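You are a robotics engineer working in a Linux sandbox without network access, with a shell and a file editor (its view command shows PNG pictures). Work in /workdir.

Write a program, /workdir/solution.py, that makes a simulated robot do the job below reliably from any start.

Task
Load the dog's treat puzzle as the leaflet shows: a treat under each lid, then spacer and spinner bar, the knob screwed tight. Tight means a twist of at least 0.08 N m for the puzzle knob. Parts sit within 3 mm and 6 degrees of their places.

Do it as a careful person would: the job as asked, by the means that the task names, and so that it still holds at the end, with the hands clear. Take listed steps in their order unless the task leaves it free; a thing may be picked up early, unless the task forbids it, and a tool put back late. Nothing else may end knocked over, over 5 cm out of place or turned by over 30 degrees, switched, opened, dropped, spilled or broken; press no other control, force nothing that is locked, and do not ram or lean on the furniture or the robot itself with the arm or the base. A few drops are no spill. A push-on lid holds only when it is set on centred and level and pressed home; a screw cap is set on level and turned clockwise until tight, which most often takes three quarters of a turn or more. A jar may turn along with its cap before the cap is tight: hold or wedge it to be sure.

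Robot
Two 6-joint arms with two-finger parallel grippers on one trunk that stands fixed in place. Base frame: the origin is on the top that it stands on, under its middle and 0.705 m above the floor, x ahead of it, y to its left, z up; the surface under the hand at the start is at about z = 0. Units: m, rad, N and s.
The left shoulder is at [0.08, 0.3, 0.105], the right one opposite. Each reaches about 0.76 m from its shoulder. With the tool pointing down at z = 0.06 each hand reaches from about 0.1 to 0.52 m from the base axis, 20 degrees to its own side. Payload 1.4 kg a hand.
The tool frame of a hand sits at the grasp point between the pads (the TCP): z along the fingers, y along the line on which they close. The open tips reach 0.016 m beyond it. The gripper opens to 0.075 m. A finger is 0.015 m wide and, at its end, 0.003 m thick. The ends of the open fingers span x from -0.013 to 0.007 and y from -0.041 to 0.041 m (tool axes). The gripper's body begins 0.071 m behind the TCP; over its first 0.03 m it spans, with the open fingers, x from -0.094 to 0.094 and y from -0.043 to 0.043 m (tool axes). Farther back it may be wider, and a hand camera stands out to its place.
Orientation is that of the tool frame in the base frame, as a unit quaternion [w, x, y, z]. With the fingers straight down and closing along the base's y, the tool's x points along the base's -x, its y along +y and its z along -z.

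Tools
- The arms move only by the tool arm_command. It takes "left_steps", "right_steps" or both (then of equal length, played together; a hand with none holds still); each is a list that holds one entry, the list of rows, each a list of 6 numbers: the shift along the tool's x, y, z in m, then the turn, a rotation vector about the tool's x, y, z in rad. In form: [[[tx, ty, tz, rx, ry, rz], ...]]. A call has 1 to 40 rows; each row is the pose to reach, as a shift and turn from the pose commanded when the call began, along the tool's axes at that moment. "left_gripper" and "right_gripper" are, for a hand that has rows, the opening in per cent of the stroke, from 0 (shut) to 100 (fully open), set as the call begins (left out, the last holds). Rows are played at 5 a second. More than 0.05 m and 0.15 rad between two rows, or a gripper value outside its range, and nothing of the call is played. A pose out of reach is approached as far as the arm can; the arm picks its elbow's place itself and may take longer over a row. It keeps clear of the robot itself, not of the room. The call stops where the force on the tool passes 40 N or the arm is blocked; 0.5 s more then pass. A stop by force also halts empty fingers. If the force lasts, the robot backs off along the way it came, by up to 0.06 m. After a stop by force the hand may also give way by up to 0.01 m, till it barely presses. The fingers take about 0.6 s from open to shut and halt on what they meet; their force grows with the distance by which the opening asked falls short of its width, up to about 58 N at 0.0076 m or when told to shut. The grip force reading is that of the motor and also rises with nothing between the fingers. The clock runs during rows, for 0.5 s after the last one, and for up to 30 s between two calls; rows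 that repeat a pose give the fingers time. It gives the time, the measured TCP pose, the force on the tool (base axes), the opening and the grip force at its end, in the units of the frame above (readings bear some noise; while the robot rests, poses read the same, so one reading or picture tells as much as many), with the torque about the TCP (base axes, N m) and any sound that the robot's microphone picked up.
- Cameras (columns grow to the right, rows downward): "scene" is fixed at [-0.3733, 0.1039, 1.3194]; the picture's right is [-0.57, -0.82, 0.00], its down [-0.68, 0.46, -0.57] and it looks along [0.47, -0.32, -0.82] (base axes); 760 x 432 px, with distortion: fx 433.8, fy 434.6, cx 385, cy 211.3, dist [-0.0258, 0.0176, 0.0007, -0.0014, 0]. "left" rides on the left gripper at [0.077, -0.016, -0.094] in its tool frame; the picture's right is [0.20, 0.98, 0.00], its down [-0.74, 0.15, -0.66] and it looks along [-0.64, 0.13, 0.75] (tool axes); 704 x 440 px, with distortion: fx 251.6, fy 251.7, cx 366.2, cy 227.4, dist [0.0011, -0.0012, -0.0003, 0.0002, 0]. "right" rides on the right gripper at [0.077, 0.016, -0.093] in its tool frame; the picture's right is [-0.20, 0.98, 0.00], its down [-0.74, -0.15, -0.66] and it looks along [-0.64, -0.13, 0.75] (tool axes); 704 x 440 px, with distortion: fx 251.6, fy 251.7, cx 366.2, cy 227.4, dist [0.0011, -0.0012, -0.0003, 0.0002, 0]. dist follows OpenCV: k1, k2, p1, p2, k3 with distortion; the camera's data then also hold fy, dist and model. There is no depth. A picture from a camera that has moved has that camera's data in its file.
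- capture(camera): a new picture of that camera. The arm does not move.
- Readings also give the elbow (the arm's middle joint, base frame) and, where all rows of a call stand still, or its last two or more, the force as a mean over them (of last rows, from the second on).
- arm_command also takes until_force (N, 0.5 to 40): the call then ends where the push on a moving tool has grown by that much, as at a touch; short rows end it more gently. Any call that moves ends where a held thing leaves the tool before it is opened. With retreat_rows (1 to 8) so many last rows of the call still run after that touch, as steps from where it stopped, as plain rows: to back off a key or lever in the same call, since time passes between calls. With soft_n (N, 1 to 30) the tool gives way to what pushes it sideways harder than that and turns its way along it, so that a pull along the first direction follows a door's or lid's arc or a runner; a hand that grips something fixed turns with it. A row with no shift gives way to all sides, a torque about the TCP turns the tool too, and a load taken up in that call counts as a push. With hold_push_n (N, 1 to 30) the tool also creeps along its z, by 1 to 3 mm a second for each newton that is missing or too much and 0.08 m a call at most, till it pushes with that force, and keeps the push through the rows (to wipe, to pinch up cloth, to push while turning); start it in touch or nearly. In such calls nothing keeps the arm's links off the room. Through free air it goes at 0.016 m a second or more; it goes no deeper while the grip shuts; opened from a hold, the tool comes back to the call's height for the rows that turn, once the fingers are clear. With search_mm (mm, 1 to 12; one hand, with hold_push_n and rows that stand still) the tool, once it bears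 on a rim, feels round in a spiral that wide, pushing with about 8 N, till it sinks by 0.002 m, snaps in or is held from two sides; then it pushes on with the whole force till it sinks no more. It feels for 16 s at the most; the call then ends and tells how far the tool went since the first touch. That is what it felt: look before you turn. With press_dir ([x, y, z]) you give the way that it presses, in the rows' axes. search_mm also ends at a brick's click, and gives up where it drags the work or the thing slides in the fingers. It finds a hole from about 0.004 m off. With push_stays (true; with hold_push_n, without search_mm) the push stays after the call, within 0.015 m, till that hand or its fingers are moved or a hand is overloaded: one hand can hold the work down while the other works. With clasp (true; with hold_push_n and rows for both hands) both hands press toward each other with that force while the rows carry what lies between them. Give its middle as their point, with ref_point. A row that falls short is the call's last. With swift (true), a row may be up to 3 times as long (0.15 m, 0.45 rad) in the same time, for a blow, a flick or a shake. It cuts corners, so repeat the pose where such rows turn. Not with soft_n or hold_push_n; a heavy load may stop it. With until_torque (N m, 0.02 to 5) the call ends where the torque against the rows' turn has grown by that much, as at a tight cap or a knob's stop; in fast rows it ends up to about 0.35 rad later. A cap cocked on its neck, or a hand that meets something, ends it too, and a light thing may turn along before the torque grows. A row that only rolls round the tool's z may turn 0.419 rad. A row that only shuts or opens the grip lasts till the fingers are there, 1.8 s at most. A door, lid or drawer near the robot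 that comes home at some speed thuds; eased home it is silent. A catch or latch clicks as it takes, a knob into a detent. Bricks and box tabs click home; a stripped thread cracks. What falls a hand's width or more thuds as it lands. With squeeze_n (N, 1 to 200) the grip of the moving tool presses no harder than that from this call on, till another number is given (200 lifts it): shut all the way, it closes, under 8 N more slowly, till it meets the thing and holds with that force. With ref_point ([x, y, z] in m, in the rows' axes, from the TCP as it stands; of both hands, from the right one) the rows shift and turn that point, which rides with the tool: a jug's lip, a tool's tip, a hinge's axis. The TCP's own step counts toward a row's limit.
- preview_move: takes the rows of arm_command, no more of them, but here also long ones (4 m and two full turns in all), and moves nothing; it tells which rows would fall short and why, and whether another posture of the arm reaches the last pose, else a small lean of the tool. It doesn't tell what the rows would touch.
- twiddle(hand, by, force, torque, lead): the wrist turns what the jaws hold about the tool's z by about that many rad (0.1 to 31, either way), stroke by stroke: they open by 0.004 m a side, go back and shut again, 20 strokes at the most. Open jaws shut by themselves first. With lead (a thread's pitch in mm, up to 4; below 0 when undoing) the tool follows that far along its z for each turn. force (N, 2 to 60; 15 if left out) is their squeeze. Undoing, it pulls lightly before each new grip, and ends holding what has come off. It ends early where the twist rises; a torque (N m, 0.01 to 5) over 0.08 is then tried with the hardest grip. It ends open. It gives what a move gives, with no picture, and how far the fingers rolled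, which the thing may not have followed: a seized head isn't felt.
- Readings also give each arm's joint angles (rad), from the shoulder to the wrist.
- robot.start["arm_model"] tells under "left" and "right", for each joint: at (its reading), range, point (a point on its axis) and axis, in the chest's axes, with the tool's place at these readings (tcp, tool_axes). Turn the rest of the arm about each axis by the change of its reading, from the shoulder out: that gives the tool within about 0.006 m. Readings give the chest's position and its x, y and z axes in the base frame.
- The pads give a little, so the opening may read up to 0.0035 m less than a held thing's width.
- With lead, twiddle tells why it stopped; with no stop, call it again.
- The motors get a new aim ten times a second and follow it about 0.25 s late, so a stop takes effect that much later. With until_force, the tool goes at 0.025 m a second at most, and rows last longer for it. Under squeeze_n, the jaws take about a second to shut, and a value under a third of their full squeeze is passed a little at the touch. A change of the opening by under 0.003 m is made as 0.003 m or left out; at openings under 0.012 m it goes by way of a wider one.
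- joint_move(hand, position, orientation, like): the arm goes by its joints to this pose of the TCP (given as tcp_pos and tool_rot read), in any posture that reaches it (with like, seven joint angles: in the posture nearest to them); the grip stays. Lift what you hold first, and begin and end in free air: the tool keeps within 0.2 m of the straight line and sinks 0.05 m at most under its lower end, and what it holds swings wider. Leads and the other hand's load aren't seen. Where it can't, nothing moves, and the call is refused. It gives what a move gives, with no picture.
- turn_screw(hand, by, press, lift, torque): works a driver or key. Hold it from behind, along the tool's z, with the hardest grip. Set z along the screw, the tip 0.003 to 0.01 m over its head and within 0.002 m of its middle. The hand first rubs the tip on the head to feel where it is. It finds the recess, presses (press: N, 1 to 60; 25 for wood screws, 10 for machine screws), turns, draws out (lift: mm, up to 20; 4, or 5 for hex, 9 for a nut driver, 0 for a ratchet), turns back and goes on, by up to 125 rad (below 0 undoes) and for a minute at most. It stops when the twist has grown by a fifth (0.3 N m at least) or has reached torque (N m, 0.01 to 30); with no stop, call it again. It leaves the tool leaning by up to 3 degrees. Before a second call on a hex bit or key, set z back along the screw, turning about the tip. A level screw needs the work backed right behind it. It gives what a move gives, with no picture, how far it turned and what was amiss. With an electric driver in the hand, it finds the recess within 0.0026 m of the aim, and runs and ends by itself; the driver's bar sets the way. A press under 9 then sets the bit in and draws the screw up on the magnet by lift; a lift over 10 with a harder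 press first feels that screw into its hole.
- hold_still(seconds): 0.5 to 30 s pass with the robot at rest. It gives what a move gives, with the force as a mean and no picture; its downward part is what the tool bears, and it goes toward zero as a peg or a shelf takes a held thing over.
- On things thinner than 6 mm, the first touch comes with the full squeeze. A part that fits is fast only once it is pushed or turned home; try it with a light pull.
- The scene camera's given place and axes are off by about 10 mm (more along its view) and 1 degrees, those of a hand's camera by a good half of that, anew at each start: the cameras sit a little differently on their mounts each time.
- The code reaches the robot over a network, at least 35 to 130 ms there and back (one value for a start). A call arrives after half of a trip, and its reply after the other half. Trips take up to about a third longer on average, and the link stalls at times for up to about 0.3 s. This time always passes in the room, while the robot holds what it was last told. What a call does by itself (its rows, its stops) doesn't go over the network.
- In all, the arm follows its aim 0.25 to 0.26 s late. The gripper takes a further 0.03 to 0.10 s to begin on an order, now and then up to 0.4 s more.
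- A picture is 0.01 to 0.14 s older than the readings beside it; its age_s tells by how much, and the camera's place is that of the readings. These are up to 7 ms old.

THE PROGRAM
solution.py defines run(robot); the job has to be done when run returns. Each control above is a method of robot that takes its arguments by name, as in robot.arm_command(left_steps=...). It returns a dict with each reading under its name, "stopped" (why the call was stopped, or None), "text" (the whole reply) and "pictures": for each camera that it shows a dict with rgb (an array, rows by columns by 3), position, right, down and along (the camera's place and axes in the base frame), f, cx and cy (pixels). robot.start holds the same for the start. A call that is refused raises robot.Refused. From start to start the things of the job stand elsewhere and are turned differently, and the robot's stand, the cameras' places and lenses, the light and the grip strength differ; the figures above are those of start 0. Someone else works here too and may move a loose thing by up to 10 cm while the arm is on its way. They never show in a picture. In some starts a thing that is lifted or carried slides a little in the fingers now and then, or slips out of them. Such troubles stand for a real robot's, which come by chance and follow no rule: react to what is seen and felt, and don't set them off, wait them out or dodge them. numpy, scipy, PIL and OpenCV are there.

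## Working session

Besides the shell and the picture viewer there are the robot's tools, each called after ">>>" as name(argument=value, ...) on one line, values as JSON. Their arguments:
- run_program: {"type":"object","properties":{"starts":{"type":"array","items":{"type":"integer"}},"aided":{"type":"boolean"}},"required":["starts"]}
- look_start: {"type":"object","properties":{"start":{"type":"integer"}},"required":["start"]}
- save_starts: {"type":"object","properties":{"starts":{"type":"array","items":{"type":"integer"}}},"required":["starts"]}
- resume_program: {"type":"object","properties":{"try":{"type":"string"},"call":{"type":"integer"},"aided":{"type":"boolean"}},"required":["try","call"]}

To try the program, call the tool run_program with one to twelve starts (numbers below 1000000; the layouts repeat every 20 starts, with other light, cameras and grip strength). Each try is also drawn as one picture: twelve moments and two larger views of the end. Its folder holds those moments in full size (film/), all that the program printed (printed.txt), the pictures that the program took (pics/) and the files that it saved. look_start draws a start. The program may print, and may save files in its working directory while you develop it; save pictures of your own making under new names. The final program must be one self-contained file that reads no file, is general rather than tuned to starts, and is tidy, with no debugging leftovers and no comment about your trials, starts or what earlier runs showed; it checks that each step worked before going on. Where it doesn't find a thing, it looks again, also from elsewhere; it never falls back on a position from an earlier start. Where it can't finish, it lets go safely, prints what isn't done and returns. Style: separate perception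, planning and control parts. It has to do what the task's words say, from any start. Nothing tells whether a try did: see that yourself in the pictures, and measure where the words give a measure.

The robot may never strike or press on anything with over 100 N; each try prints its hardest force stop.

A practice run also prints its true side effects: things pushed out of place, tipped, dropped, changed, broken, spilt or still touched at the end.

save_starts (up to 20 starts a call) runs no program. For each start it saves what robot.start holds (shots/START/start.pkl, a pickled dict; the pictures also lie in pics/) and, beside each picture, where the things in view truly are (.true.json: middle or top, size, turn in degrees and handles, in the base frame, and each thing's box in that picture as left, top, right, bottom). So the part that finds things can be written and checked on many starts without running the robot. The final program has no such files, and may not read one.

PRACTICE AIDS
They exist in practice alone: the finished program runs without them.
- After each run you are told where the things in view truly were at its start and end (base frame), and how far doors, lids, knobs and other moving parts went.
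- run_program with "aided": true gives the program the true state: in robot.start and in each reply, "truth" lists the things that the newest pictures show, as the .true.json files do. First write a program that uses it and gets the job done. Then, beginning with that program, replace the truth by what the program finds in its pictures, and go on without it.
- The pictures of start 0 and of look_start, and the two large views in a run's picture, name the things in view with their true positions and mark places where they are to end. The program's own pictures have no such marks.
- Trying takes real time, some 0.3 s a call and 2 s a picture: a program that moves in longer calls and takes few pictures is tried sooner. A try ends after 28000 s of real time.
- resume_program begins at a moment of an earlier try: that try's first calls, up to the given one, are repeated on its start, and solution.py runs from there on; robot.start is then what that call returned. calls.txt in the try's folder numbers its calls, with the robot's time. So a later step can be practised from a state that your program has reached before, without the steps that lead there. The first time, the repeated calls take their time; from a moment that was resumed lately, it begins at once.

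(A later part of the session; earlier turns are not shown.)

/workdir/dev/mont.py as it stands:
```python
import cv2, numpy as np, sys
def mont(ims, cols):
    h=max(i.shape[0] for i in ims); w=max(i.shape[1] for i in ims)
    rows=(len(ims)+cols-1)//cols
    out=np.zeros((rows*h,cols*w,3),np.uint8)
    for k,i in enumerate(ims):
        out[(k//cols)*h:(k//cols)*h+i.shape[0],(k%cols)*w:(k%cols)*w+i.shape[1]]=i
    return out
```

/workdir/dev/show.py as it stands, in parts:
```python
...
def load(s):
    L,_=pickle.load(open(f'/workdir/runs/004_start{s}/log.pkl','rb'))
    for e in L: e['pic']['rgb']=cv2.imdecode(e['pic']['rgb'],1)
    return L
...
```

```bash
cd /workdir && cat src/37_search.py dev/lib.py dev/ex3.py
```

```text
# ----------------------------------------------------------------------------
# Perception: searching a picture for a thing
# ----------------------------------------------------------------------------

class Plan:
    """A picture laid out on a level plane, as if seen from above."""

    def __init__(self, view, height, cell, reach=0.45, allowed=None):
        ticks = np.arange(-reach, reach, cell)
        points = np.stack(np.meshgrid(view.eye[0] + ticks, view.eye[1] + ticks, [height]), axis=-1)[:, :, 0]
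        pixels = view.project(points)
        seen = view.frames(pixels) & (gap_xy(points, view.eye) < min(reach, 2.6 * (view.eye[2] - height)))
        column, row = np.where(seen[..., None], pixels, 0).astype(int).transpose(2, 0, 1)
        seen &= view.open_pixels()[row, column]
        if allowed:
            seen[seen] = allowed(points[seen])
        left, top, width, depth = cv2.boundingRect(seen.astype(np.uint8))
        window = np.s_[max(top - 8, 0):top + depth + 8, max(left - 8, 0):left + width + 8]
        self.cell, self.points, self.seen = cell, points[window], seen[window]
        self.tones = view.colours(pixels[window])

    def stamp(self, outlines, yaw, half):
        """A mask of the outlines (in metres) turned by yaw, on a square of cells round the origin."""
        mask = np.zeros((2 * half + 1, 2 * half + 1), np.uint8)
        for outline in outlines:
            corners = outline @ turn_z(yaw)[:2, :2].T / self.cell + half
            cv2.fillConvexPoly(mask, np.round(corners * 16).astype(np.int32), 1, shift=4)
        return mask.astype(np.float32)

    def peaks(self, scores, yaws, radius, count):
        """The best local maxima of a stack of score maps: (score, place, yaw)."""
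        best = scores.max(axis=0)
        top = cv2.dilate(best, np.ones((2 * int(radius / self.cell) + 1,) * 2, np.uint8))
        rows, columns = np.nonzero((best >= top) & (best > 0))
        order = np.argsort(-best[rows, columns])[:count]
        return [(best[r, c], self.points[r, c], yaws[scores[:, r, c].argmax()])
                for r, c in zip(rows[order], columns[order])]


def guess_puzzle(view):
    """Poses at which the puzzle's top would cover its colour in the picture, the likeliest first."""
    plan = Plan(view, PUZZLE_HEIGHT, 6 * MM, reach=0.55)
    beech = ((BEECH.likeness(plan.tones) - 0.5) * plan.seen).astype(np.float32)
    holes = [(middle + ring(*outline)) * MM for middle, *outline in WELLS.values()]
    yaws, scores = np.radians(np.arange(-90, 90, 6)), []
    for yaw in yaws:
        stamp = (2 * plan.stamp([oblong(0.1, 0.12)], yaw, 36) - plan.stamp([oblong(0.135, 0.155)], yaw, 36)
                 - 2 * plan.stamp(holes, yaw, 36))
        scores.append(cv2.filter2D(beech, -1, stamp, borderType=cv2.BORDER_CONSTANT))
    return [pose(turn_z(yaw + flip), place) for _, place, yaw in plan.peaks(np.array(scores), yaws, 0.03, 3)
            for flip in (0.0, np.pi)]


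def guess_parts(plan, kind, count):
    """Patches of the kind's size and colour that stand out from what is round them: (place, yaw)."""
    colour, (saturation, hue) = kind.shape.solids[0].colour, kind.paint
    shade = plan.tones[..., 0] - np.clip(plan.tones[..., 0], *colour.lightness)
    tint = plan.tones[..., 1:] @ turn_z(np.radians(hue))[:2, :2] - [saturation, 0.0]
    near = plan.seen / (1.0 + (shade / 10.0) ** 2 + (tint[..., 0] / 18.0) ** 2 + (tint[..., 1] / 10.0) ** 2)
    near, like = near.astype(np.float32), (plan.seen * colour.likeness(plan.tones)).astype(np.float32)
    radii = np.linalg.norm(kind.patch, axis=1)
    yaws = [0.0] if len(kind.patch) > 4 else np.arange(0.0, np.pi - 0.01, min(0.4, 0.012 / radii[0]))
    half, scores = int((radii[0] + 0.016) / plan.cell), []
    for yaw in yaws:
        inner = plan.stamp([kind.patch], yaw, half)
        outer = cv2.dilate(inner, cv2.getStructuringElement(cv2.MORPH_ELLIPSE, (9, 9)))
        inner, outer = inner / inner.sum(), outer / outer.sum()
        mean, square, rise, fill = (cv2.filter2D(image, -1, stamp) for image, stamp in
                                    [(near, outer), (near ** 2, outer), (near, inner - outer), (like, inner)])
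        usual = np.sqrt((np.maximum(square - mean ** 2, 0.0) + 0.002) * (inner.max() / outer.max() - 1.0))
        scores.append((rise / usual - 0.3) * (fill > 0.3))
    return [(place, yaw) for _, place, yaw in plan.peaks(np.array(scores), yaws, 0.014, count)]


def postures(kind, yaw):
    """Ways in which a part may lie whose patch points along yaw, each with the doubt in its angles."""
    if kind is BAR:
        return [(turn_z(yaw), [5.0, 5.0, 5.0])]
    if kind is SPACER:
        return [(np.eye(3), [3.0, 3.0, 1.0]), (turn_z(yaw) @ turn([0.0, np.pi / 2, 0.0]), [10.0, 10.0, 20.0])]
    if kind is KNOB:
        tipped = [turn_z(k * np.pi / 2) @ turn([0.0, 0.75, 0.0]) for k in range(4)]
        return [(rot, [15.0, 15.0, 25.0]) for rot in [np.eye(3)] + tipped]
    yaws = np.arange(0.0, 360.0 / kind.turns, 30.0) if kind.turns else [0.0]
    return [(turn_z(np.radians(angle)), [13.0, 13.0, 12.0]) for angle in yaws]


def fit_part(view, kind, place, doubt, ways):
    """The best match of a part near this place, whose covariance is doubt, over the given postures."""
    matches = []
    for rot, angles in ways:
        spread = spread_of(0.0, angles)
        spread[:3, :3] = doubt
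        matches.append(fit(view, kind.shape, pose(rot, place), spread))
    return max(matches, key=lambda match: match.support)
import sys,glob,pickle,json,time
sys.path.insert(0,'/workdir/dev')
from mont import mont
for f in sorted(glob.glob('/workdir/src/[0-8]*.py')): exec(compile(open(f).read(),f,'exec'))
np.set_printoptions(linewidth=200,suppress=True,precision=2)
def start_of(s): return pickle.load(open(f'/workdir/shots/{s%20}/start.pkl','rb'))
def load4(s):
    L,_=pickle.load(open(f'/workdir/runs/004_start{s}/log.pkl','rb'))
    for e in L: e['pic']['rgb']=cv2.imdecode(e['pic']['rgb'],1)
    return L
S4=[0,1,3,4,5,6,9,10,12,13,16,18]
def draw(view,rgb,items,scale=1,box=None):
    im=cv2.resize(rgb[...,::-1],None,fx=scale,fy=scale,interpolation=cv2.INTER_CUBIC)
    for it in items:
        shape,frame=it[:2]; col=it[2] if len(it)>2 else (0,255,0)
        c=Contour(view,shape,frame)
        for p in (c.pixels+0.5)*scale-0.5: cv2.circle(im,(int(round(p[0]*16)),int(round(p[1]*16))),10 if scale<2 else 16,col,-1,cv2.LINE_AA,4)
    if box is not None:
        x0,y0,w,h=[int(b*scale) for b in box]; im=cv2.copyMakeBorder(im,2000,2000,2000,2000,0)[2000+y0:2000+y0+h,2000+x0:2000+x0+w].copy()
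    return im
def label(im,t):
    cv2.putText(im,str(t),(3,14),0,0.45,(0,0,0),3); cv2.putText(im,str(t),(3,14),0,0.45,(0,255,255),1); return im
def save(ims,cols,name='a'): cv2.imwrite(f'/workdir/view/{name}.png',mont(ims,cols))
def read_tool(r,side):
    q=r[side+'_tool_rot']; return pose(Rotation.from_quat([q[1],q[2],q[3],q[0]]).as_matrix(),r[side+'_tcp_pos'])
BYNAME={'dog treat':TREAT,'wooden spacer':SPACER,'spinner bar':BAR,'puzzle knob':KNOB,**{k.name:k for k in LIDS.values()}}

import pickle,time
def m2q(R):
    q=Rotation.from_matrix(R).as_quat(); return [float(q[3]),float(q[0]),float(q[1]),float(q[2])]
def rp(r,side):
    q=r[side+'_tool_rot']; return pose(Rotation.from_quat([q[1],q[2],q[3],q[0]]).as_matrix(),r[side+'_tcp_pos'])
class A:
    def __init__(s,robot,side,L):
        s.r=robot; s.side=side; s.k=Kinematics(robot.start,side); s.st=robot.start; s.L=L; s.cmd=None; s.sg=1 if side=='left' else -1
    def at(s,az,r,z,tilt,roll=0):
        Z=turn_z(np.radians(az)*s.sg); return pose(Z@turn([0,-np.radians(tilt),0])@turn_z(np.radians(roll))@DOWN,s.k.base+Z@[r,0,z])
    def q(s): return s.k.solve(rp(s.st,s.side))
    def jm(s,T):
        try: r=s.r.joint_move(hand=s.side,position=[float(x) for x in T[:3,3]],orientation=m2q(T[:3,:3]))
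        except s.r.Refused as e: print('refused',T[:3,3],e); return False
        if r['stopped']: print(r['stopped'])
        s.cmd=T; s.st=r; return True
    def rel(s,Ts):
        D=inverse(s.cmd)@Ts; return [np.c_[D[:,:3,3],rotvec_of(D[:,:3,:3])].tolist()]
    def rows(s,qs):
        Ts=s.k.forward(np.array(qs)); s.st=s.r.arm_command(**{s.side+'_steps':s.rel(Ts)}); s.cmd=Ts[-1]
    def cap(s,name):
        r=s.r.capture(camera=s.side); p=dict(r['pictures'][s.side]); p['rgb']=cv2.imencode('.png',p['rgb'])[1]
        s.L.append(dict(name=name,side=s.side,cmd=s.cmd,r={k:v for k,v in s.st.items() if k not in('truth','pictures','text')},pic=p,truth=r['truth']))
def run(robot):
    L=[];F=[]; rng=np.random.default_rng(int(abs(robot.start['pictures']['scene']['position'][1])*1e4))
    probe=abs(robot.start['pictures']['scene']['position'][1]-0.1039)<1e-3
    try:
      for side in ['right','left']:
        a=A(robot,side,L); a.k
        p=np.array(robot.start[side+'_tcp_pos'])-a.k.base; az0=np.degrees(np.arctan2(p[1],p[0]))*a.sg
        a.jm(a.at(az0,0.25,0.2,20))
        for v in [(70,.22,.24,28),(15,.22,.24,28),(-40,.22,.24,28),(-45,.15,.14,2),(15,.15,.14,2),(75,.15,.14,2)]:
            if a.jm(a.at(*v)): a.cap(str(v))
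        if probe and side=='left':
            a.jm(a.at(0,.2,.14,2)); out=[]
            def pv(tag,Ts):
                t=robot.preview_move(**{side+'_steps':a.rel(np.array(Ts))})['text']; print(tag,t[:260])
            for roll in [0,45,90,-90]:
              for tilt in [0,-15]:
                for z in [0.02,0.07]:
                    pv(('base',roll,tilt,z),[a.at(0,r,z,tilt,roll) for r in np.arange(0.2,0.04,-0.01)])
            for roll in [0,90,-90]:
              for r in [0.18,0.23,0.3]:
                for z in [0.03,0.13]:
                    pv(('pole',roll,r,z),[a.at(az,r,z,0,roll) for az in np.arange(-40,-110,-5)])
        elif side=='right' or True:
            D=np.array([4,14,11,12,9,8])*1e-3
            T0=a.at(10,0.3,0.12,3); a.jm(T0); c=np.zeros(6)
            for i in range(16):
                mode=i%4; q=a.q(); lag=a.k.solve(a.cmd)-q
                goal=a.k.solve(shifted(T0,rng.normal(0,0.002,3))); dq=goal-q; sg=np.sign(dq)
                if mode==0: qs=[goal+c+D*sg]
                elif mode==1: qs=[q+dq*k/3+c+D*sg for k in(1,2,3)]
                elif mode==2: qs=[goal+c+D*k*(-1)**j for j,k in enumerate([2,1.8,1.6,1.4,1.2,1,0.8,0])]
                else: qs=[goal+c+D*sg,goal+c+D*sg,goal+c]
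                a.rows(qs); q1=a.q(); F.append(dict(side=side,mode=mode,q=q,lag=lag,goal=goal,q1=q1,cmd=qs[-1],p1=a.st[side+'_tcp_pos'],pg=a.k.forward(goal)[:3,3]))
        a.jm(a.at(45,.2,.2,20))
    finally:
        pickle.dump((L,F),open('log.pkl','wb'))
    print(' '*1500)
```

View /workdir/start0/pics/000_scene.png

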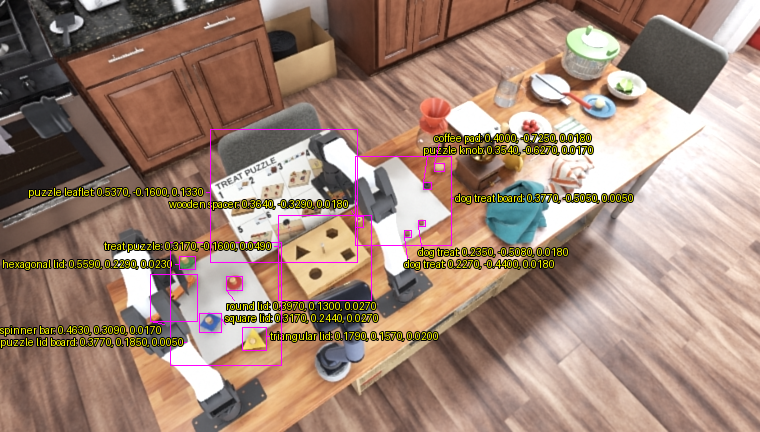

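```bash
cd /workdir && cat dev/cal4.py dev/det4.py dev/bas.py; ls shots/0 shots/0/pics; python3 -c "
import json,glob
for f in sorted(glob.glob('shots/1/**/*.true.json',recursive=True)):
    print(f); d=json.load(open(f))
    for t in (d if isinstance(d,list) else d.get('things',d)): print('  ',t)
"
```

```text
from lib import *
import copy
def mkview(cal,e):
    side=e['side']; q=cal.joints_behind(side,e['pic']); v=View(e['pic'],cal.camera(side,q)); v.q=q; v.side=side; v.rgb=e['pic']['rgb']
    v.screens=[(gripper(e['r'][side+'_gripper_width']),cal.tool(side,q))]; return v
def calibrate(s,verbose=True):
    L=load4(s); st=start_of(s); cal=Calibration(st); out=[]
    for e in L:
        v=mkview(cal,e); v.screens=[]; cal.learn_seat(v.side,v.q,lambda T,S:fit(v,gripper(0.075),T,S))
    for i in [2,3,1,4,8,9,7,10,0,5,6,11,2,3]:
        e=L[i]; v=mkview(cal,e); t=time.time()
        if cal.origin is None:
            ms=[fit(v,PUZZLE,g,spread_of([.012,.012,.002],[.5,.5,5])+cal.doubt(v.side,v.q,g)) for g in guess_puzzle(v)]
            out.append(' '.join('%.2f/%d'%(m.support,m.count) for m in ms))
            m=max(ms,key=lambda m:m.support*m.count)
            if m.support<0.45 or m.count<80: continue
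            cal.place_puzzle(m.pose); first=m
            cal.learn_arm(v.side,v.q,lambda T,S:m); continue
        def meas(T,S):
            m=fit(v,PUZZLE,T,S*2+spread_of(.003,.7)); d=step_between(T,m.pose); out.append('%d:%.2f/%d/%.1f'%(i,m.support,m.count,np.linalg.norm(d[:3])*1e3))
            return m if m.support>0.6 and m.count>50 else None
        cal.learn_arm(v.side,v.q,meas)
    if verbose:
        tr=[t for e in L for t in e['truth'] if t['name']=='treat puzzle'][0]
        print(s,' '.join(out),'\n   err',(cal.puzzle[:2,3]-tr['centre'][:2])*1e3 if cal.origin is not None else None,np.degrees(yaw_of(cal.puzzle)).round(2))
    return cal,L
def views4(s):
    cal,L=calibrate(s,False); V=[]; tr={}
    for e in L:
        v=mkview(cal,e); v.screens+=[(PUZZLE,cal.puzzle),(Shape([LEAFLET]),cal.puzzle)]; V.append(v)
        for t in e['truth']:
            if t['name'] in BYNAME: tr[t['name'],tuple(np.round(t['centre'],2))]=t
    return cal,V,list(tr.values())
if __name__=='__main__':
    for s in S4: calibrate(s)
from cal4 import *
R={k:dict(tp=[],fp=[],miss=0,rank=[]) for k in KINDS}; ims=[]; T=[0,0,0]
def crop(v,k,m,t):
    uv=v.project(m.pose[None,:3,3])[0]; r=min(150,int(max(0.035,np.ptp(k.shape.corners,axis=0).max()*.7)/np.linalg.norm(m.pose[:3,3]-v.eye)*250)); sc=70/r
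    return label(cv2.resize(draw(v,v.rgb,[(k.shape,m.pose)],min(sc,3),(uv[0]-r,uv[1]-r,2*r,2*r)),(140,140)),t)
for s in S4:
    cal,V,tr=views4(s)
    for cam in ['scene','left','right']:
        J=json.load(open(f'/workdir/shots/{s}/pics/000_{cam}.true.json')); tr+=[t for t in (J if isinstance(J,list) else J['things']) if t['name'] in BYNAME and all(np.linalg.norm(np.subtract(t['centre'],u['centre']))>.005 for u in tr)]
    def ok(P):
        loc=apply(inverse(cal.puzzle),P); return (abs(loc[...,1])<.6)&(abs(loc[...,0])<.32)&((abs(P[:,0]-.06)>.045)|(abs(abs(P[:,1])-.3)>.11))&(gap_xy(P,[0,0])>.06)
    for i,v in enumerate(V):
        if (i<6)!=(v.side=='right'): continue
        t0=time.time(); plan=Plan(v,0.018,3*MM,allowed=ok); T[2]+=time.time()-t0
        for k in KINDS:
            t0=time.time(); G=guess_parts(plan,k,6 if k is TREAT else 3); T[0]+=time.time()-t0; truth=[np.array(t['centre']) for t in tr if BYNAME[t['name']] is k]; got=set()
            for n,(p,yaw) in enumerate(G):
                t0=time.time(); ray=p-v.eye; p=v.eye+ray*(k.foot+.0045-v.eye[2])/ray[2]; u=ray/ray[2]; S=cal.doubt(v.side,v.q,pose(pos=p))[:3,:3]
                m=fit_part(v,k,p,np.outer(u,u)*(.005**2+S[2,2])+np.diag([.005,.005,.002])**2,postures(k,yaw)); T[1]+=time.time()-t0
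                d=[np.linalg.norm(m.pose[:3,3]-c) for c in truth]; 
                if d and min(d)<(.04 if k is not TREAT else .02):
                    if np.argmin(d) in got: continue
                    R[k]['tp'].append(m.support); got.add(np.argmin(d)); R[k]['rank'].append(n)
                    if m.support<.5 and m.share>.8: ims.append(crop(v,k,m,'T%d/%d %.2f'%(s,i,m.support)))
                elif m.share>.8:
                    R[k]['fp'].append(m.support)
                    if m.support>.5: ims.append(crop(v,k,m,'F%d/%d %.2f %s'%(s,i,m.support,k.name[:3])))
            for j,c in enumerate(truth):
                if j not in got and v.shows(c[None]+ring(.02,6)@np.eye(3)[:2]).all() and gap_xy(c,v.eye)<.36: R[k]['miss']+=1; ims.append(crop(v,k,Match(pose(pos=c),0),'M%d/%d'%(s,i)))
for k in KINDS: print(k.name,len(R[k]['tp']),np.percentile(R[k]['tp'],[0,10,50]),np.bincount(R[k]['rank']),'miss',R[k]['miss'],'fp',len(R[k]['fp']),np.sort(R[k]['fp'])[::-1][:6])
print(T,len(ims)); save(ims[:50],10)
from lib import *
def sdist(view,shape,frame,px,owner):
    out=np.zeros(len(px)); pieces=[p for p in shape.solids+shape.rims if p.colour]
    for i,p in enumerate(pieces):
        m=owner==i
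        if not m.any(): continue
        c=p.corners if isinstance(p,Solid) else p.edges[:,0]
        eq=ConvexHull(view.project(apply(frame,c))).equations
        d=(px[m]@eq[:,:2].T+eq[:,2]).max(1)
        if isinstance(p,Rim) and (p.away[0]@(c[0]-c.mean(0)))<0: d=-d
        out[m]=d
    return out
def bundle(make,g,sd,obs,its=5,reach=4,verbose=True,bias=False):
    """obs: dicts view, start, spread, arg, [screens]; pose is added"""
    g=np.array(g,float); g0=g.copy(); n=len(g); sd=np.broadcast_to(sd,n)
    for it in range(its):
        H=np.diag(sd**-2.); b=(g-g0)/sd**2; R=[]; cache={}
        for o in obs:
          App=np.linalg.inv(o['spread']); Agp=np.zeros((n,6)); bp=None
          for v,a in o.get('views') or [(o['view'],o.get('arg'))]:
            if a not in cache: cache[a]=[make(g,a)]+[make(g+np.eye(n)[i]*0.02,a) for i in range(n)]
            sh=cache[a]
            if 'pose' not in o: o['pose']=fit(v,sh[0],o['start'],o['spread'],o.get('screens',())).pose
            c=Contour(v,sh[0],o['pose'],o.get('screens',()))
            if len(c.points)<10: continue
            rr=max(2,reach*(1-it/its)); off,mer=c.edges(v,rr); k=np.argmax(mer*np.exp(-(off/rr)**2),1); i=np.arange(len(k)); off,mer=off[i,k],mer[i,k]; ok=mer>0.3
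            if ok.sum()<10: continue
            px=(c.pixels+off[:,None]*c.normals)[ok]; ow=c.owner[ok]
            r=sdist(v,sh[0],o['pose'],px,ow); Jg=np.array([(sdist(v,s,o['pose'],px,ow)-r)/0.02 for s in sh[1:]]).T; Jp=-c.motion[ok]
            w=1/(1+(r/(rr/4))**2)/0.5**2; P=np.linalg.inv(o['spread']); back=step_between(o['start'],o['pose'])
            App=App+Jp.T@(Jp*w[:,None]); Agp=Agp+Jg.T@(Jp*w[:,None]); bp=Jp.T@(w*r)+(P@back if bp is None else bp)
            H+=Jg.T@(Jg*w[:,None]); b+=Jg.T@(w*r); R+=list(r); o['res']=np.median(abs(r))
          if bp is not None: K=Agp@np.linalg.inv(App); H-=K@Agp.T; b-=K@bp; o['sol']=(App,Agp,bp)
        d=-np.linalg.solve(H,b); g+=d
        for o in obs:
            if 'sol' in o: App,Agp,bp=o.pop('sol'); o['pose']=nudged(o['pose'],-np.linalg.solve(App,bp+Agp.T@d))
        if verbose: print(it,len(R),'med %.3f'%np.median(np.abs(R)),g)
    print('sd',np.sqrt(np.diag(np.linalg.inv(H))))
    return g
shots/0:
pics
start.pkl

shots/0/pics:
000_left.json
000_left.png
000_left.true.json
000_right.json
000_right.png
000_right.true.json
000_scene.json
000_scene.png
000_scene.true.json
shots/1/pics/000_left.true.json
   {'name': 'round lid', 'centre': [0.397, 0.23, 0.027], 'size': [0.05, 0.05, 0.035], 'yaw': -90.0, 'tilt': 0, 'foot_top_z': [0.009, 0.044], 'box': [73, 243, 130, 285]}
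   {'name': 'dog treat', 'centre': [0.292, -0.483, 0.018], 'size': [0.019, 0.019, 0.018], 'yaw': -174.0, 'tilt': 0, 'foot_top_z': [0.009, 0.027]}
   {'name': 'square lid', 'centre': [0.189, 0.372, 0.022], 'size': [0.046, 0.046, 0.035], 'yaw': -165.0, 'tilt': 15, 'foot_top_z': [-0.002, 0.047], 'box': [131, 20, 231, 111]}
   {'name': 'dog treat', 'centre': [0.256, -0.288, 0.018], 'size': [0.019, 0.019, 0.018], 'yaw': 148.0, 'tilt': 0, 'foot_top_z': [0.009, 0.027]}
   {'name': 'triangular lid', 'centre': [0.32, 0.33, 0.027], 'size': [0.071, 0.062, 0.035], 'yaw': 162.0, 'tilt': 0, 'foot_top_z': [0.009, 0.044], 'box': [137, 201, 216, 253]}
   {'name': 'dog treat', 'centre': [0.312, -0.32, 0.018], 'size': [0.019, 0.019, 0.018], 'yaw': -125.0, 'tilt': 0, 'foot_top_z': [0.009, 0.027]}
   {'name': 'hexagonal lid', 'centre': [0.334, 0.424, 0.022], 'size': [0.055, 0.048, 0.035], 'yaw': 173.0, 'tilt': 16, 'foot_top_z': [-0.002, 0.047], 'box': [252, 218, 302, 252]}
   {'name': 'dog treat', 'centre': [0.354, -0.392, 0.018], 'size': [0.019, 0.019, 0.018], 'yaw': 51.0, 'tilt': 0, 'foot_top_z': [0.009, 0.027]}
   {'name': 'wooden spacer', 'centre': [0.363, -0.259, 0.012], 'size': [0.024, 0.024, 0.036], 'yaw': -3.0, 'tilt': 90, 'foot_top_z': [-0.005, 0.028]}
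   {'name': 'spinner bar', 'centre': [0.467, 0.39, 0.017], 'size': [0.17, 0.026, 0.016], 'yaw': 122.0, 'tilt': 0, 'foot_top_z': [0.009, 0.025], 'box': [276, 283, 320, 312]}
   {'name': 'puzzle knob', 'centre': [0.532, -0.539, 0.011], 'size': [0.029, 0.029, 0.016], 'yaw': 10.0, 'tilt': 36, 'foot_top_z': [-0.007, 0.03]}
   {'name': 'dog treat board', 'centre': [0.377, -0.405, 0.005], 'size': [0.245, 0.34, 0.009], 'yaw': -90.0, 'tilt': 0, 'foot_top_z': [0.0, 0.009]}
   {'name': 'treat puzzle', 'centre': [0.317, -0.06, 0.049], 'size': [0.24, 0.2, 0.097], 'yaw': -90.0, 'tilt': 0, 'foot_top_z': [0.0, 0.097]}
   {'name': 'puzzle leaflet', 'centre': [0.537, -0.06, 0.133], 'size': [0.42, 0.193, 0.265], 'yaw': -90.0, 'tilt': 0, 'foot_top_z': [0.0, 0.265], 'box': [-3, 263, 130, 396]}
   {'name': 'puzzle lid board', 'centre': [0.377, 0.285, 0.005], 'size': [0.245, 0.34, 0.009], 'yaw': -90.0, 'tilt': 0, 'foot_top_z': [0.0, 0.009], 'box': [-2, 59, 279, 333]}
   {'name': 'coffee pad', 'centre': [0.4, -0.625, 0.018], 'size': [0.039, 0.039, 0.012], 'yaw': 0.0, 'tilt': 0, 'foot_top_z': [0.012, 0.024]}
shots/1/pics/000_right.true.json
   {'name': 'round lid', 'centre': [0.397, 0.23, 0.027], 'size': [0.05, 0.05, 0.035], 'yaw': -90.0, 'tilt': 0, 'foot_top_z': [0.009, 0.044]}
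   {'name': 'dog treat', 'centre': [0.292, -0.483, 0.018], 'size': [0.019, 0.019, 0.018], 'yaw': -174.0, 'tilt': 0, 'foot_top_z': [0.009, 0.027], 'box': [23, 28, 85, 69]}
   {'name': 'square lid', 'centre': [0.189, 0.372, 0.022], 'size': [0.046, 0.046, 0.035], 'yaw': -165.0, 'tilt': 15, 'foot_top_z': [-0.002, 0.047]}
   {'name': 'dog treat', 'centre': [0.256, -0.288, 0.018], 'size': [0.019, 0.019, 0.018], 'yaw': 148.0, 'tilt': 0, 'foot_top_z': [0.009, 0.027]}
   {'name': 'triangular lid', 'centre': [0.32, 0.33, 0.027], 'size': [0.071, 0.062, 0.035], 'yaw': 162.0, 'tilt': 0, 'foot_top_z': [0.009, 0.044]}
   {'name': 'dog treat', 'centre': [0.312, -0.32, 0.018], 'size': [0.019, 0.019, 0.018], 'yaw': -125.0, 'tilt': 0, 'foot_top_z': [0.009, 0.027], 'box': [285, -1, 322, 46]}
   {'name': 'hexagonal lid', 'centre': [0.334, 0.424, 0.022], 'size': [0.055, 0.048, 0.035], 'yaw': 173.0, 'tilt': 16, 'foot_top_z': [-0.002, 0.047]}
   {'name': 'dog treat', 'centre': [0.354, -0.392, 0.018], 'size': [0.019, 0.019, 0.018], 'yaw': 51.0, 'tilt': 0, 'foot_top_z': [0.009, 0.027], 'box': [216, 99, 250, 134]}
   {'name': 'wooden spacer', 'centre': [0.363, -0.259, 0.012], 'size': [0.024, 0.024, 0.036], 'yaw': -3.0, 'tilt': 90, 'foot_top_z': [-0.005, 0.028], 'box': [381, 66, 434, 109]}
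   {'name': 'spinner bar', 'centre': [0.467, 0.39, 0.017], 'size': [0.17, 0.026, 0.016], 'yaw': 122.0, 'tilt': 0, 'foot_top_z': [0.009, 0.025]}
   {'name': 'puzzle knob', 'centre': [0.532, -0.539, 0.011], 'size': [0.029, 0.029, 0.016], 'yaw': 10.0, 'tilt': 36, 'foot_top_z': [-0.007, 0.03], 'box': [193, 268, 216, 291]}
   {'name': 'dog treat board', 'centre': [0.377, -0.405, 0.005], 'size': [0.245, 0.34, 0.009], 'yaw': -90.0, 'tilt': 0, 'foot_top_z': [0.0, 0.009], 'box': [-3, -5, 402, 280]}
   {'name': 'treat puzzle', 'centre': [0.317, -0.06, 0.049], 'size': [0.24, 0.2, 0.097], 'yaw': -90.0, 'tilt': 0, 'foot_top_z': [0.0, 0.097], 'box': [503, -5, 736, 149]}
   {'name': 'puzzle leaflet', 'centre': [0.537, -0.06, 0.133], 'size': [0.42, 0.193, 0.265], 'yaw': -90.0, 'tilt': 0, 'foot_top_z': [0.0, 0.265], 'box': [402, 114, 736, 460]}
   {'name': 'puzzle lid board', 'centre': [0.377, 0.285, 0.005], 'size': [0.245, 0.34, 0.009], 'yaw': -90.0, 'tilt': 0, 'foot_top_z': [0.0, 0.009]}
   {'name': 'coffee pad', 'centre': [0.4, -0.625, 0.018], 'size': [0.039, 0.039, 0.012], 'yaw': 0.0, 'tilt': 0, 'foot_top_z': [0.012, 0.024], 'box': [17, 197, 69, 229]}
shots/1/pics/000_scene.true.json
   {'name': 'round lid', 'centre': [0.397, 0.23, 0.027], 'size': [0.05, 0.05, 0.035], 'yaw': -90.0, 'tilt': 0, 'foot_top_z': [0.009, 0.044], 'box': [309, 282, 325, 295]}
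   {'name': 'dog treat', 'centre': [0.292, -0.483, 0.018], 'size': [0.019, 0.019, 0.018], 'yaw': -174.0, 'tilt': 0, 'foot_top_z': [0.009, 0.027], 'box': [446, 187, 452, 192]}
   {'name': 'square lid', 'centre': [0.189, 0.372, 0.022], 'size': [0.046, 0.046, 0.035], 'yaw': -165.0, 'tilt': 15, 'foot_top_z': [-0.002, 0.047], 'box': [331, 338, 351, 357]}
   {'name': 'dog treat', 'centre': [0.256, -0.288, 0.018], 'size': [0.019, 0.019, 0.018], 'yaw': 148.0, 'tilt': 0, 'foot_top_z': [0.009, 0.027], 'box': [429, 215, 436, 222]}
   {'name': 'triangular lid', 'centre': [0.32, 0.33, 0.027], 'size': [0.071, 0.062, 0.035], 'yaw': 162.0, 'tilt': 0, 'foot_top_z': [0.009, 0.044], 'box': [306, 314, 325, 328]}
   {'name': 'dog treat', 'centre': [0.312, -0.32, 0.018], 'size': [0.019, 0.019, 0.018], 'yaw': -125.0, 'tilt': 0, 'foot_top_z': [0.009, 0.027], 'box': [421, 206, 427, 212]}
   {'name': 'hexagonal lid', 'centre': [0.334, 0.424, 0.022], 'size': [0.055, 0.048, 0.035], 'yaw': 173.0, 'tilt': 16, 'foot_top_z': [-0.002, 0.047], 'box': [290, 333, 303, 347]}
   {'name': 'dog treat', 'centre': [0.354, -0.392, 0.018], 'size': [0.019, 0.019, 0.018], 'yaw': 51.0, 'tilt': 0, 'foot_top_z': [0.009, 0.027], 'box': [421, 193, 427, 199]}
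   {'name': 'wooden spacer', 'centre': [0.363, -0.259, 0.012], 'size': [0.024, 0.024, 0.036], 'yaw': -3.0, 'tilt': 90, 'foot_top_z': [-0.005, 0.028], 'box': [399, 210, 410, 220]}
   {'name': 'spinner bar', 'centre': [0.467, 0.39, 0.017], 'size': [0.17, 0.026, 0.016], 'yaw': 122.0, 'tilt': 0, 'foot_top_z': [0.009, 0.025], 'box': [258, 303, 271, 333]}
   {'name': 'puzzle knob', 'centre': [0.532, -0.539, 0.011], 'size': [0.029, 0.029, 0.016], 'yaw': 10.0, 'tilt': 36, 'foot_top_z': [-0.007, 0.03]}
   {'name': 'dog treat board', 'centre': [0.377, -0.405, 0.005], 'size': [0.245, 0.34, 0.009], 'yaw': -90.0, 'tilt': 0, 'foot_top_z': [0.0, 0.009], 'box': [379, 171, 465, 228]}
   {'name': 'treat puzzle', 'centre': [0.317, -0.06, 0.049], 'size': [0.24, 0.2, 0.097], 'yaw': -90.0, 'tilt': 0, 'foot_top_z': [0.0, 0.097], 'box': [363, 215, 428, 281]}
   {'name': 'puzzle leaflet', 'centre': [0.537, -0.06, 0.133], 'size': [0.42, 0.193, 0.265], 'yaw': -90.0, 'tilt': 0, 'foot_top_z': [0.0, 0.265], 'box': [279, 139, 389, 261]}
   {'name': 'puzzle lid board', 'centre': [0.377, 0.285, 0.005], 'size': [0.245, 0.34, 0.009], 'yaw': -90.0, 'tilt': 0, 'foot_top_z': [0.0, 0.009], 'box': [261, 278, 372, 356]}
   {'name': 'coffee pad', 'centre': [0.4, -0.625, 0.018], 'size': [0.039, 0.039, 0.012], 'yaw': 0.0, 'tilt': 0, 'foot_top_z': [0.012, 0.024], 'box': [438, 161, 447, 168]}
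```

```bash
cd /workdir && ls runs/002_start0/pics | head -80; ls runs/003_start1/pics | wc -l; cat dev/mont.py; cat dev/show.py
```

```text
000_left.json
000_left.png
000_right.json
000_right.png
000_scene.json
000_scene.png
002_right.json
002_right.png
004_right.json
004_right.png
006_right.json
006_right.png
009_right.json
009_right.png
011_right.json
011_right.png
013_right.json
013_right.png
015_right.json
015_right.png
018_right.json
018_right.png
020_right.json
020_right.png
022_right.json
022_right.png
025_right.json
025_right.png
027_right.json
027_right.png
029_left.json
029_left.png
031_left.json
031_left.png
034_left.json
034_left.png
036_left.json
036_left.png
039_left.json
039_left.png
041_left.json
041_left.png
78
import cv2, numpy as np, sys
def mont(ims, cols):
    h=max(i.shape[0] for i in ims); w=max(i.shape[1] for i in ims)
    rows=(len(ims)+cols-1)//cols
    out=np.zeros((rows*h,cols*w,3),np.uint8)
    for k,i in enumerate(ims):
        out[(k//cols)*h:(k//cols)*h+i.shape[0],(k%cols)*w:(k%cols)*w+i.shape[1]]=i
    return out
import sys; sys.path.insert(0,'/workdir/dev')
from mont import *
import pickle
def load(s):
    L,_=pickle.load(open(f'/workdir/runs/004_start{s}/log.pkl','rb'))
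    for e in L: e['pic']['rgb']=cv2.imdecode(e['pic']['rgb'],1)
    return L
if __name__=='__main__':
    ims=[]
    for s,i in [(18,0),(18,1),(18,2),(18,4),(13,1),(13,5),(9,6),(9,7),(9,8),(9,9),(6,0),(16,7)]:
        im=load(s)[i]['pic']['rgb'][...,::-1].copy(); cv2.putText(im,f'{s}/{i}',(10,430),0,1,(0,255,255),2); ims.append(cv2.resize(im,None,fx=.75,fy=.75,interpolation=cv2.INTER_AREA))
    cv2.imwrite('/workdir/view/a.png',mont(ims,3))
```

```bash
cd /workdir && python3 -c "
import sys; sys.path.insert(0,'dev')
from mont import *
import glob
fs=sorted(glob.glob('runs/002_start0/pics/0*.png'))[3:]
ims=[cv2.resize(cv2.imread(f),None,fx=.6,fy=.6,interpolation=cv2.INTER_AREA) for f in fs]
for im,f in zip(ims,fs): cv2.putText(im,f[-13:-4],(3,14),0,.5,(0,255,255),1)
cv2.imwrite('view/a.png',mont(ims,4))
"
```

```text
(no output)
```

View /workdir/view/a.png

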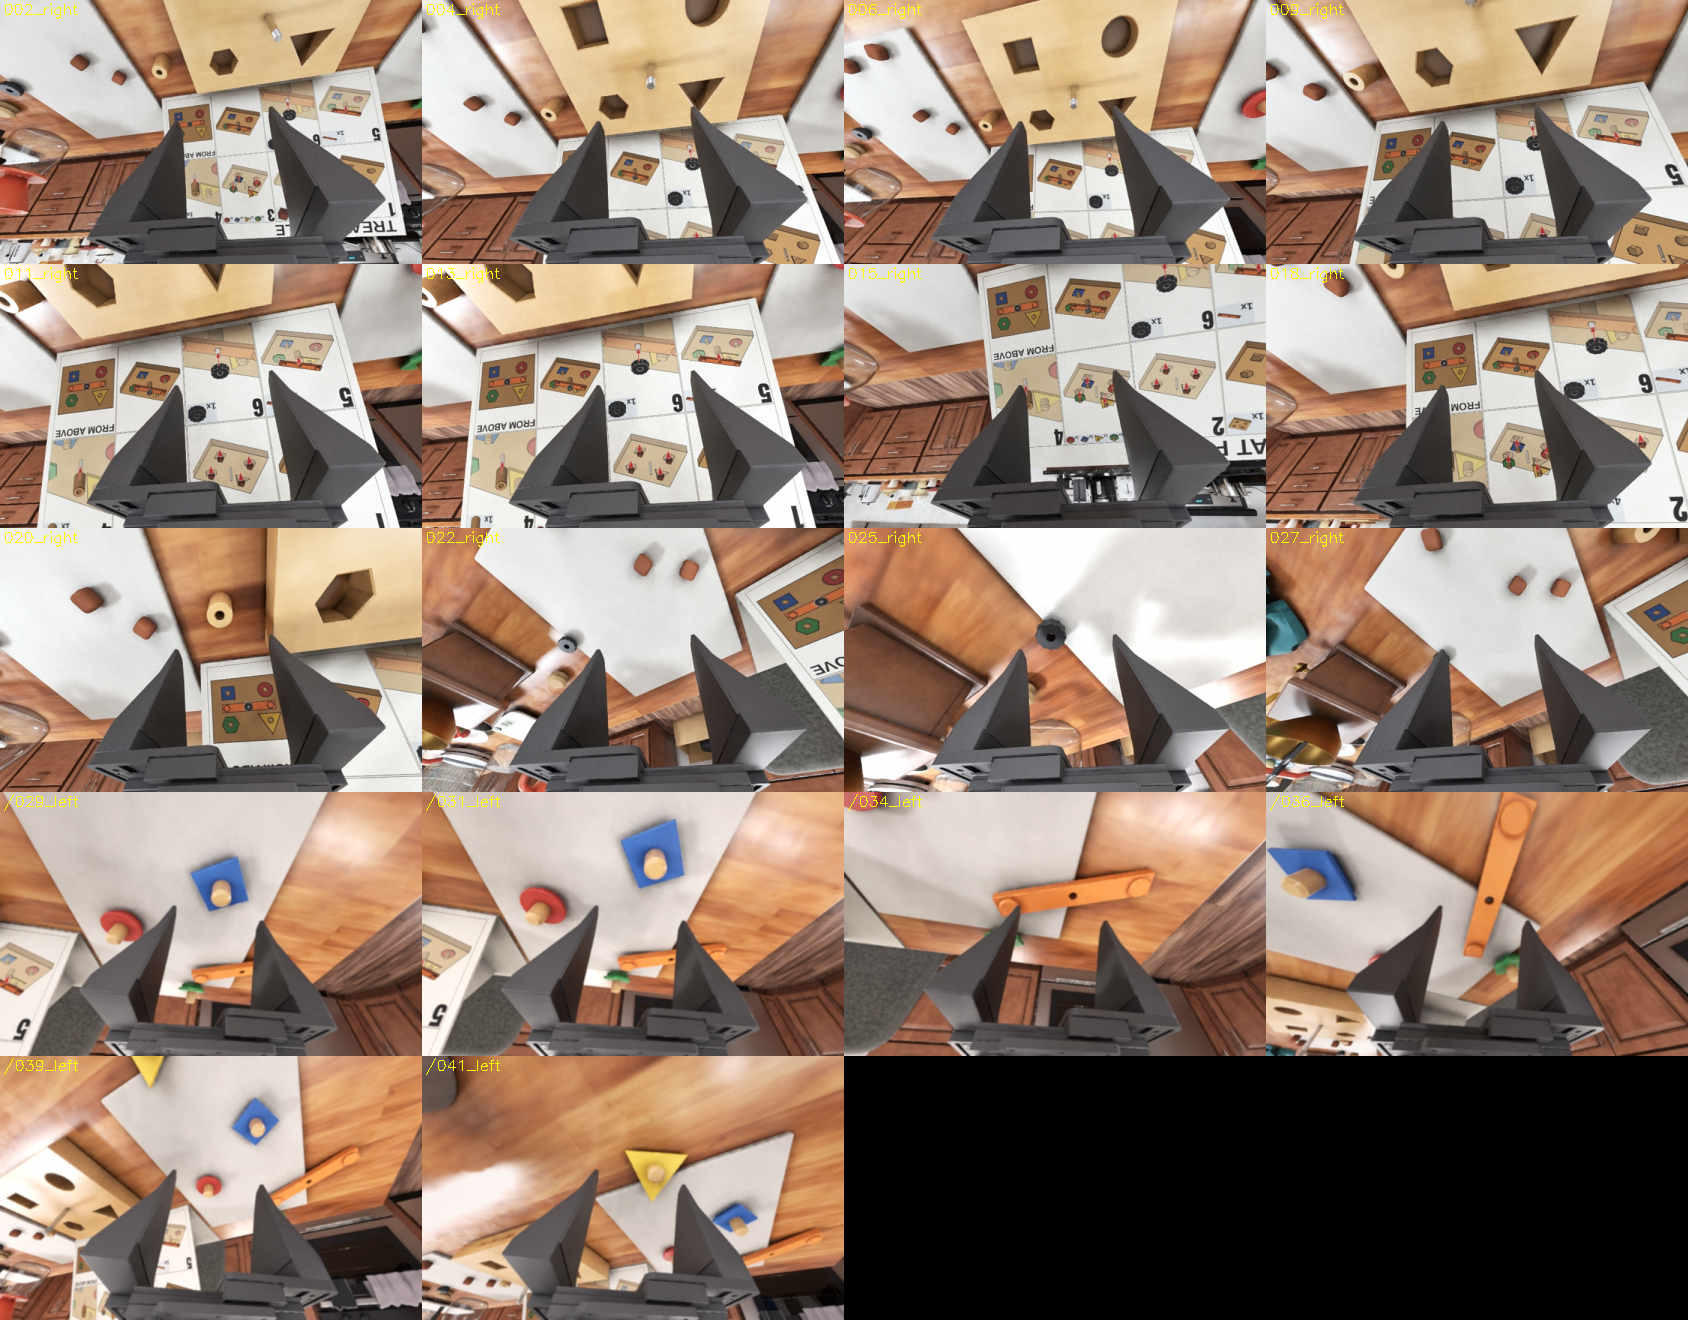

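```bash
cd /workdir && python3 -c "
import sys; sys.path.insert(0,'dev')
from mont import *
a=cv2.imread('runs/002_start0/pics/015_right.png')[::-1,::-1]; b=cv2.imread('runs/002_start0/pics/013_right.png')[::-1,::-1]
cv2.imwrite('view/a.png',mont([cv2.resize(a[100:,:520],None,fx=2.2,fy=2.2,interpolation=cv2.INTER_CUBIC),cv2.resize(b[60:400,120:640],None,fx=2.2,fy=2.2,interpolation=cv2.INTER_CUBIC)],1))
"
```

```text
(no output)
```

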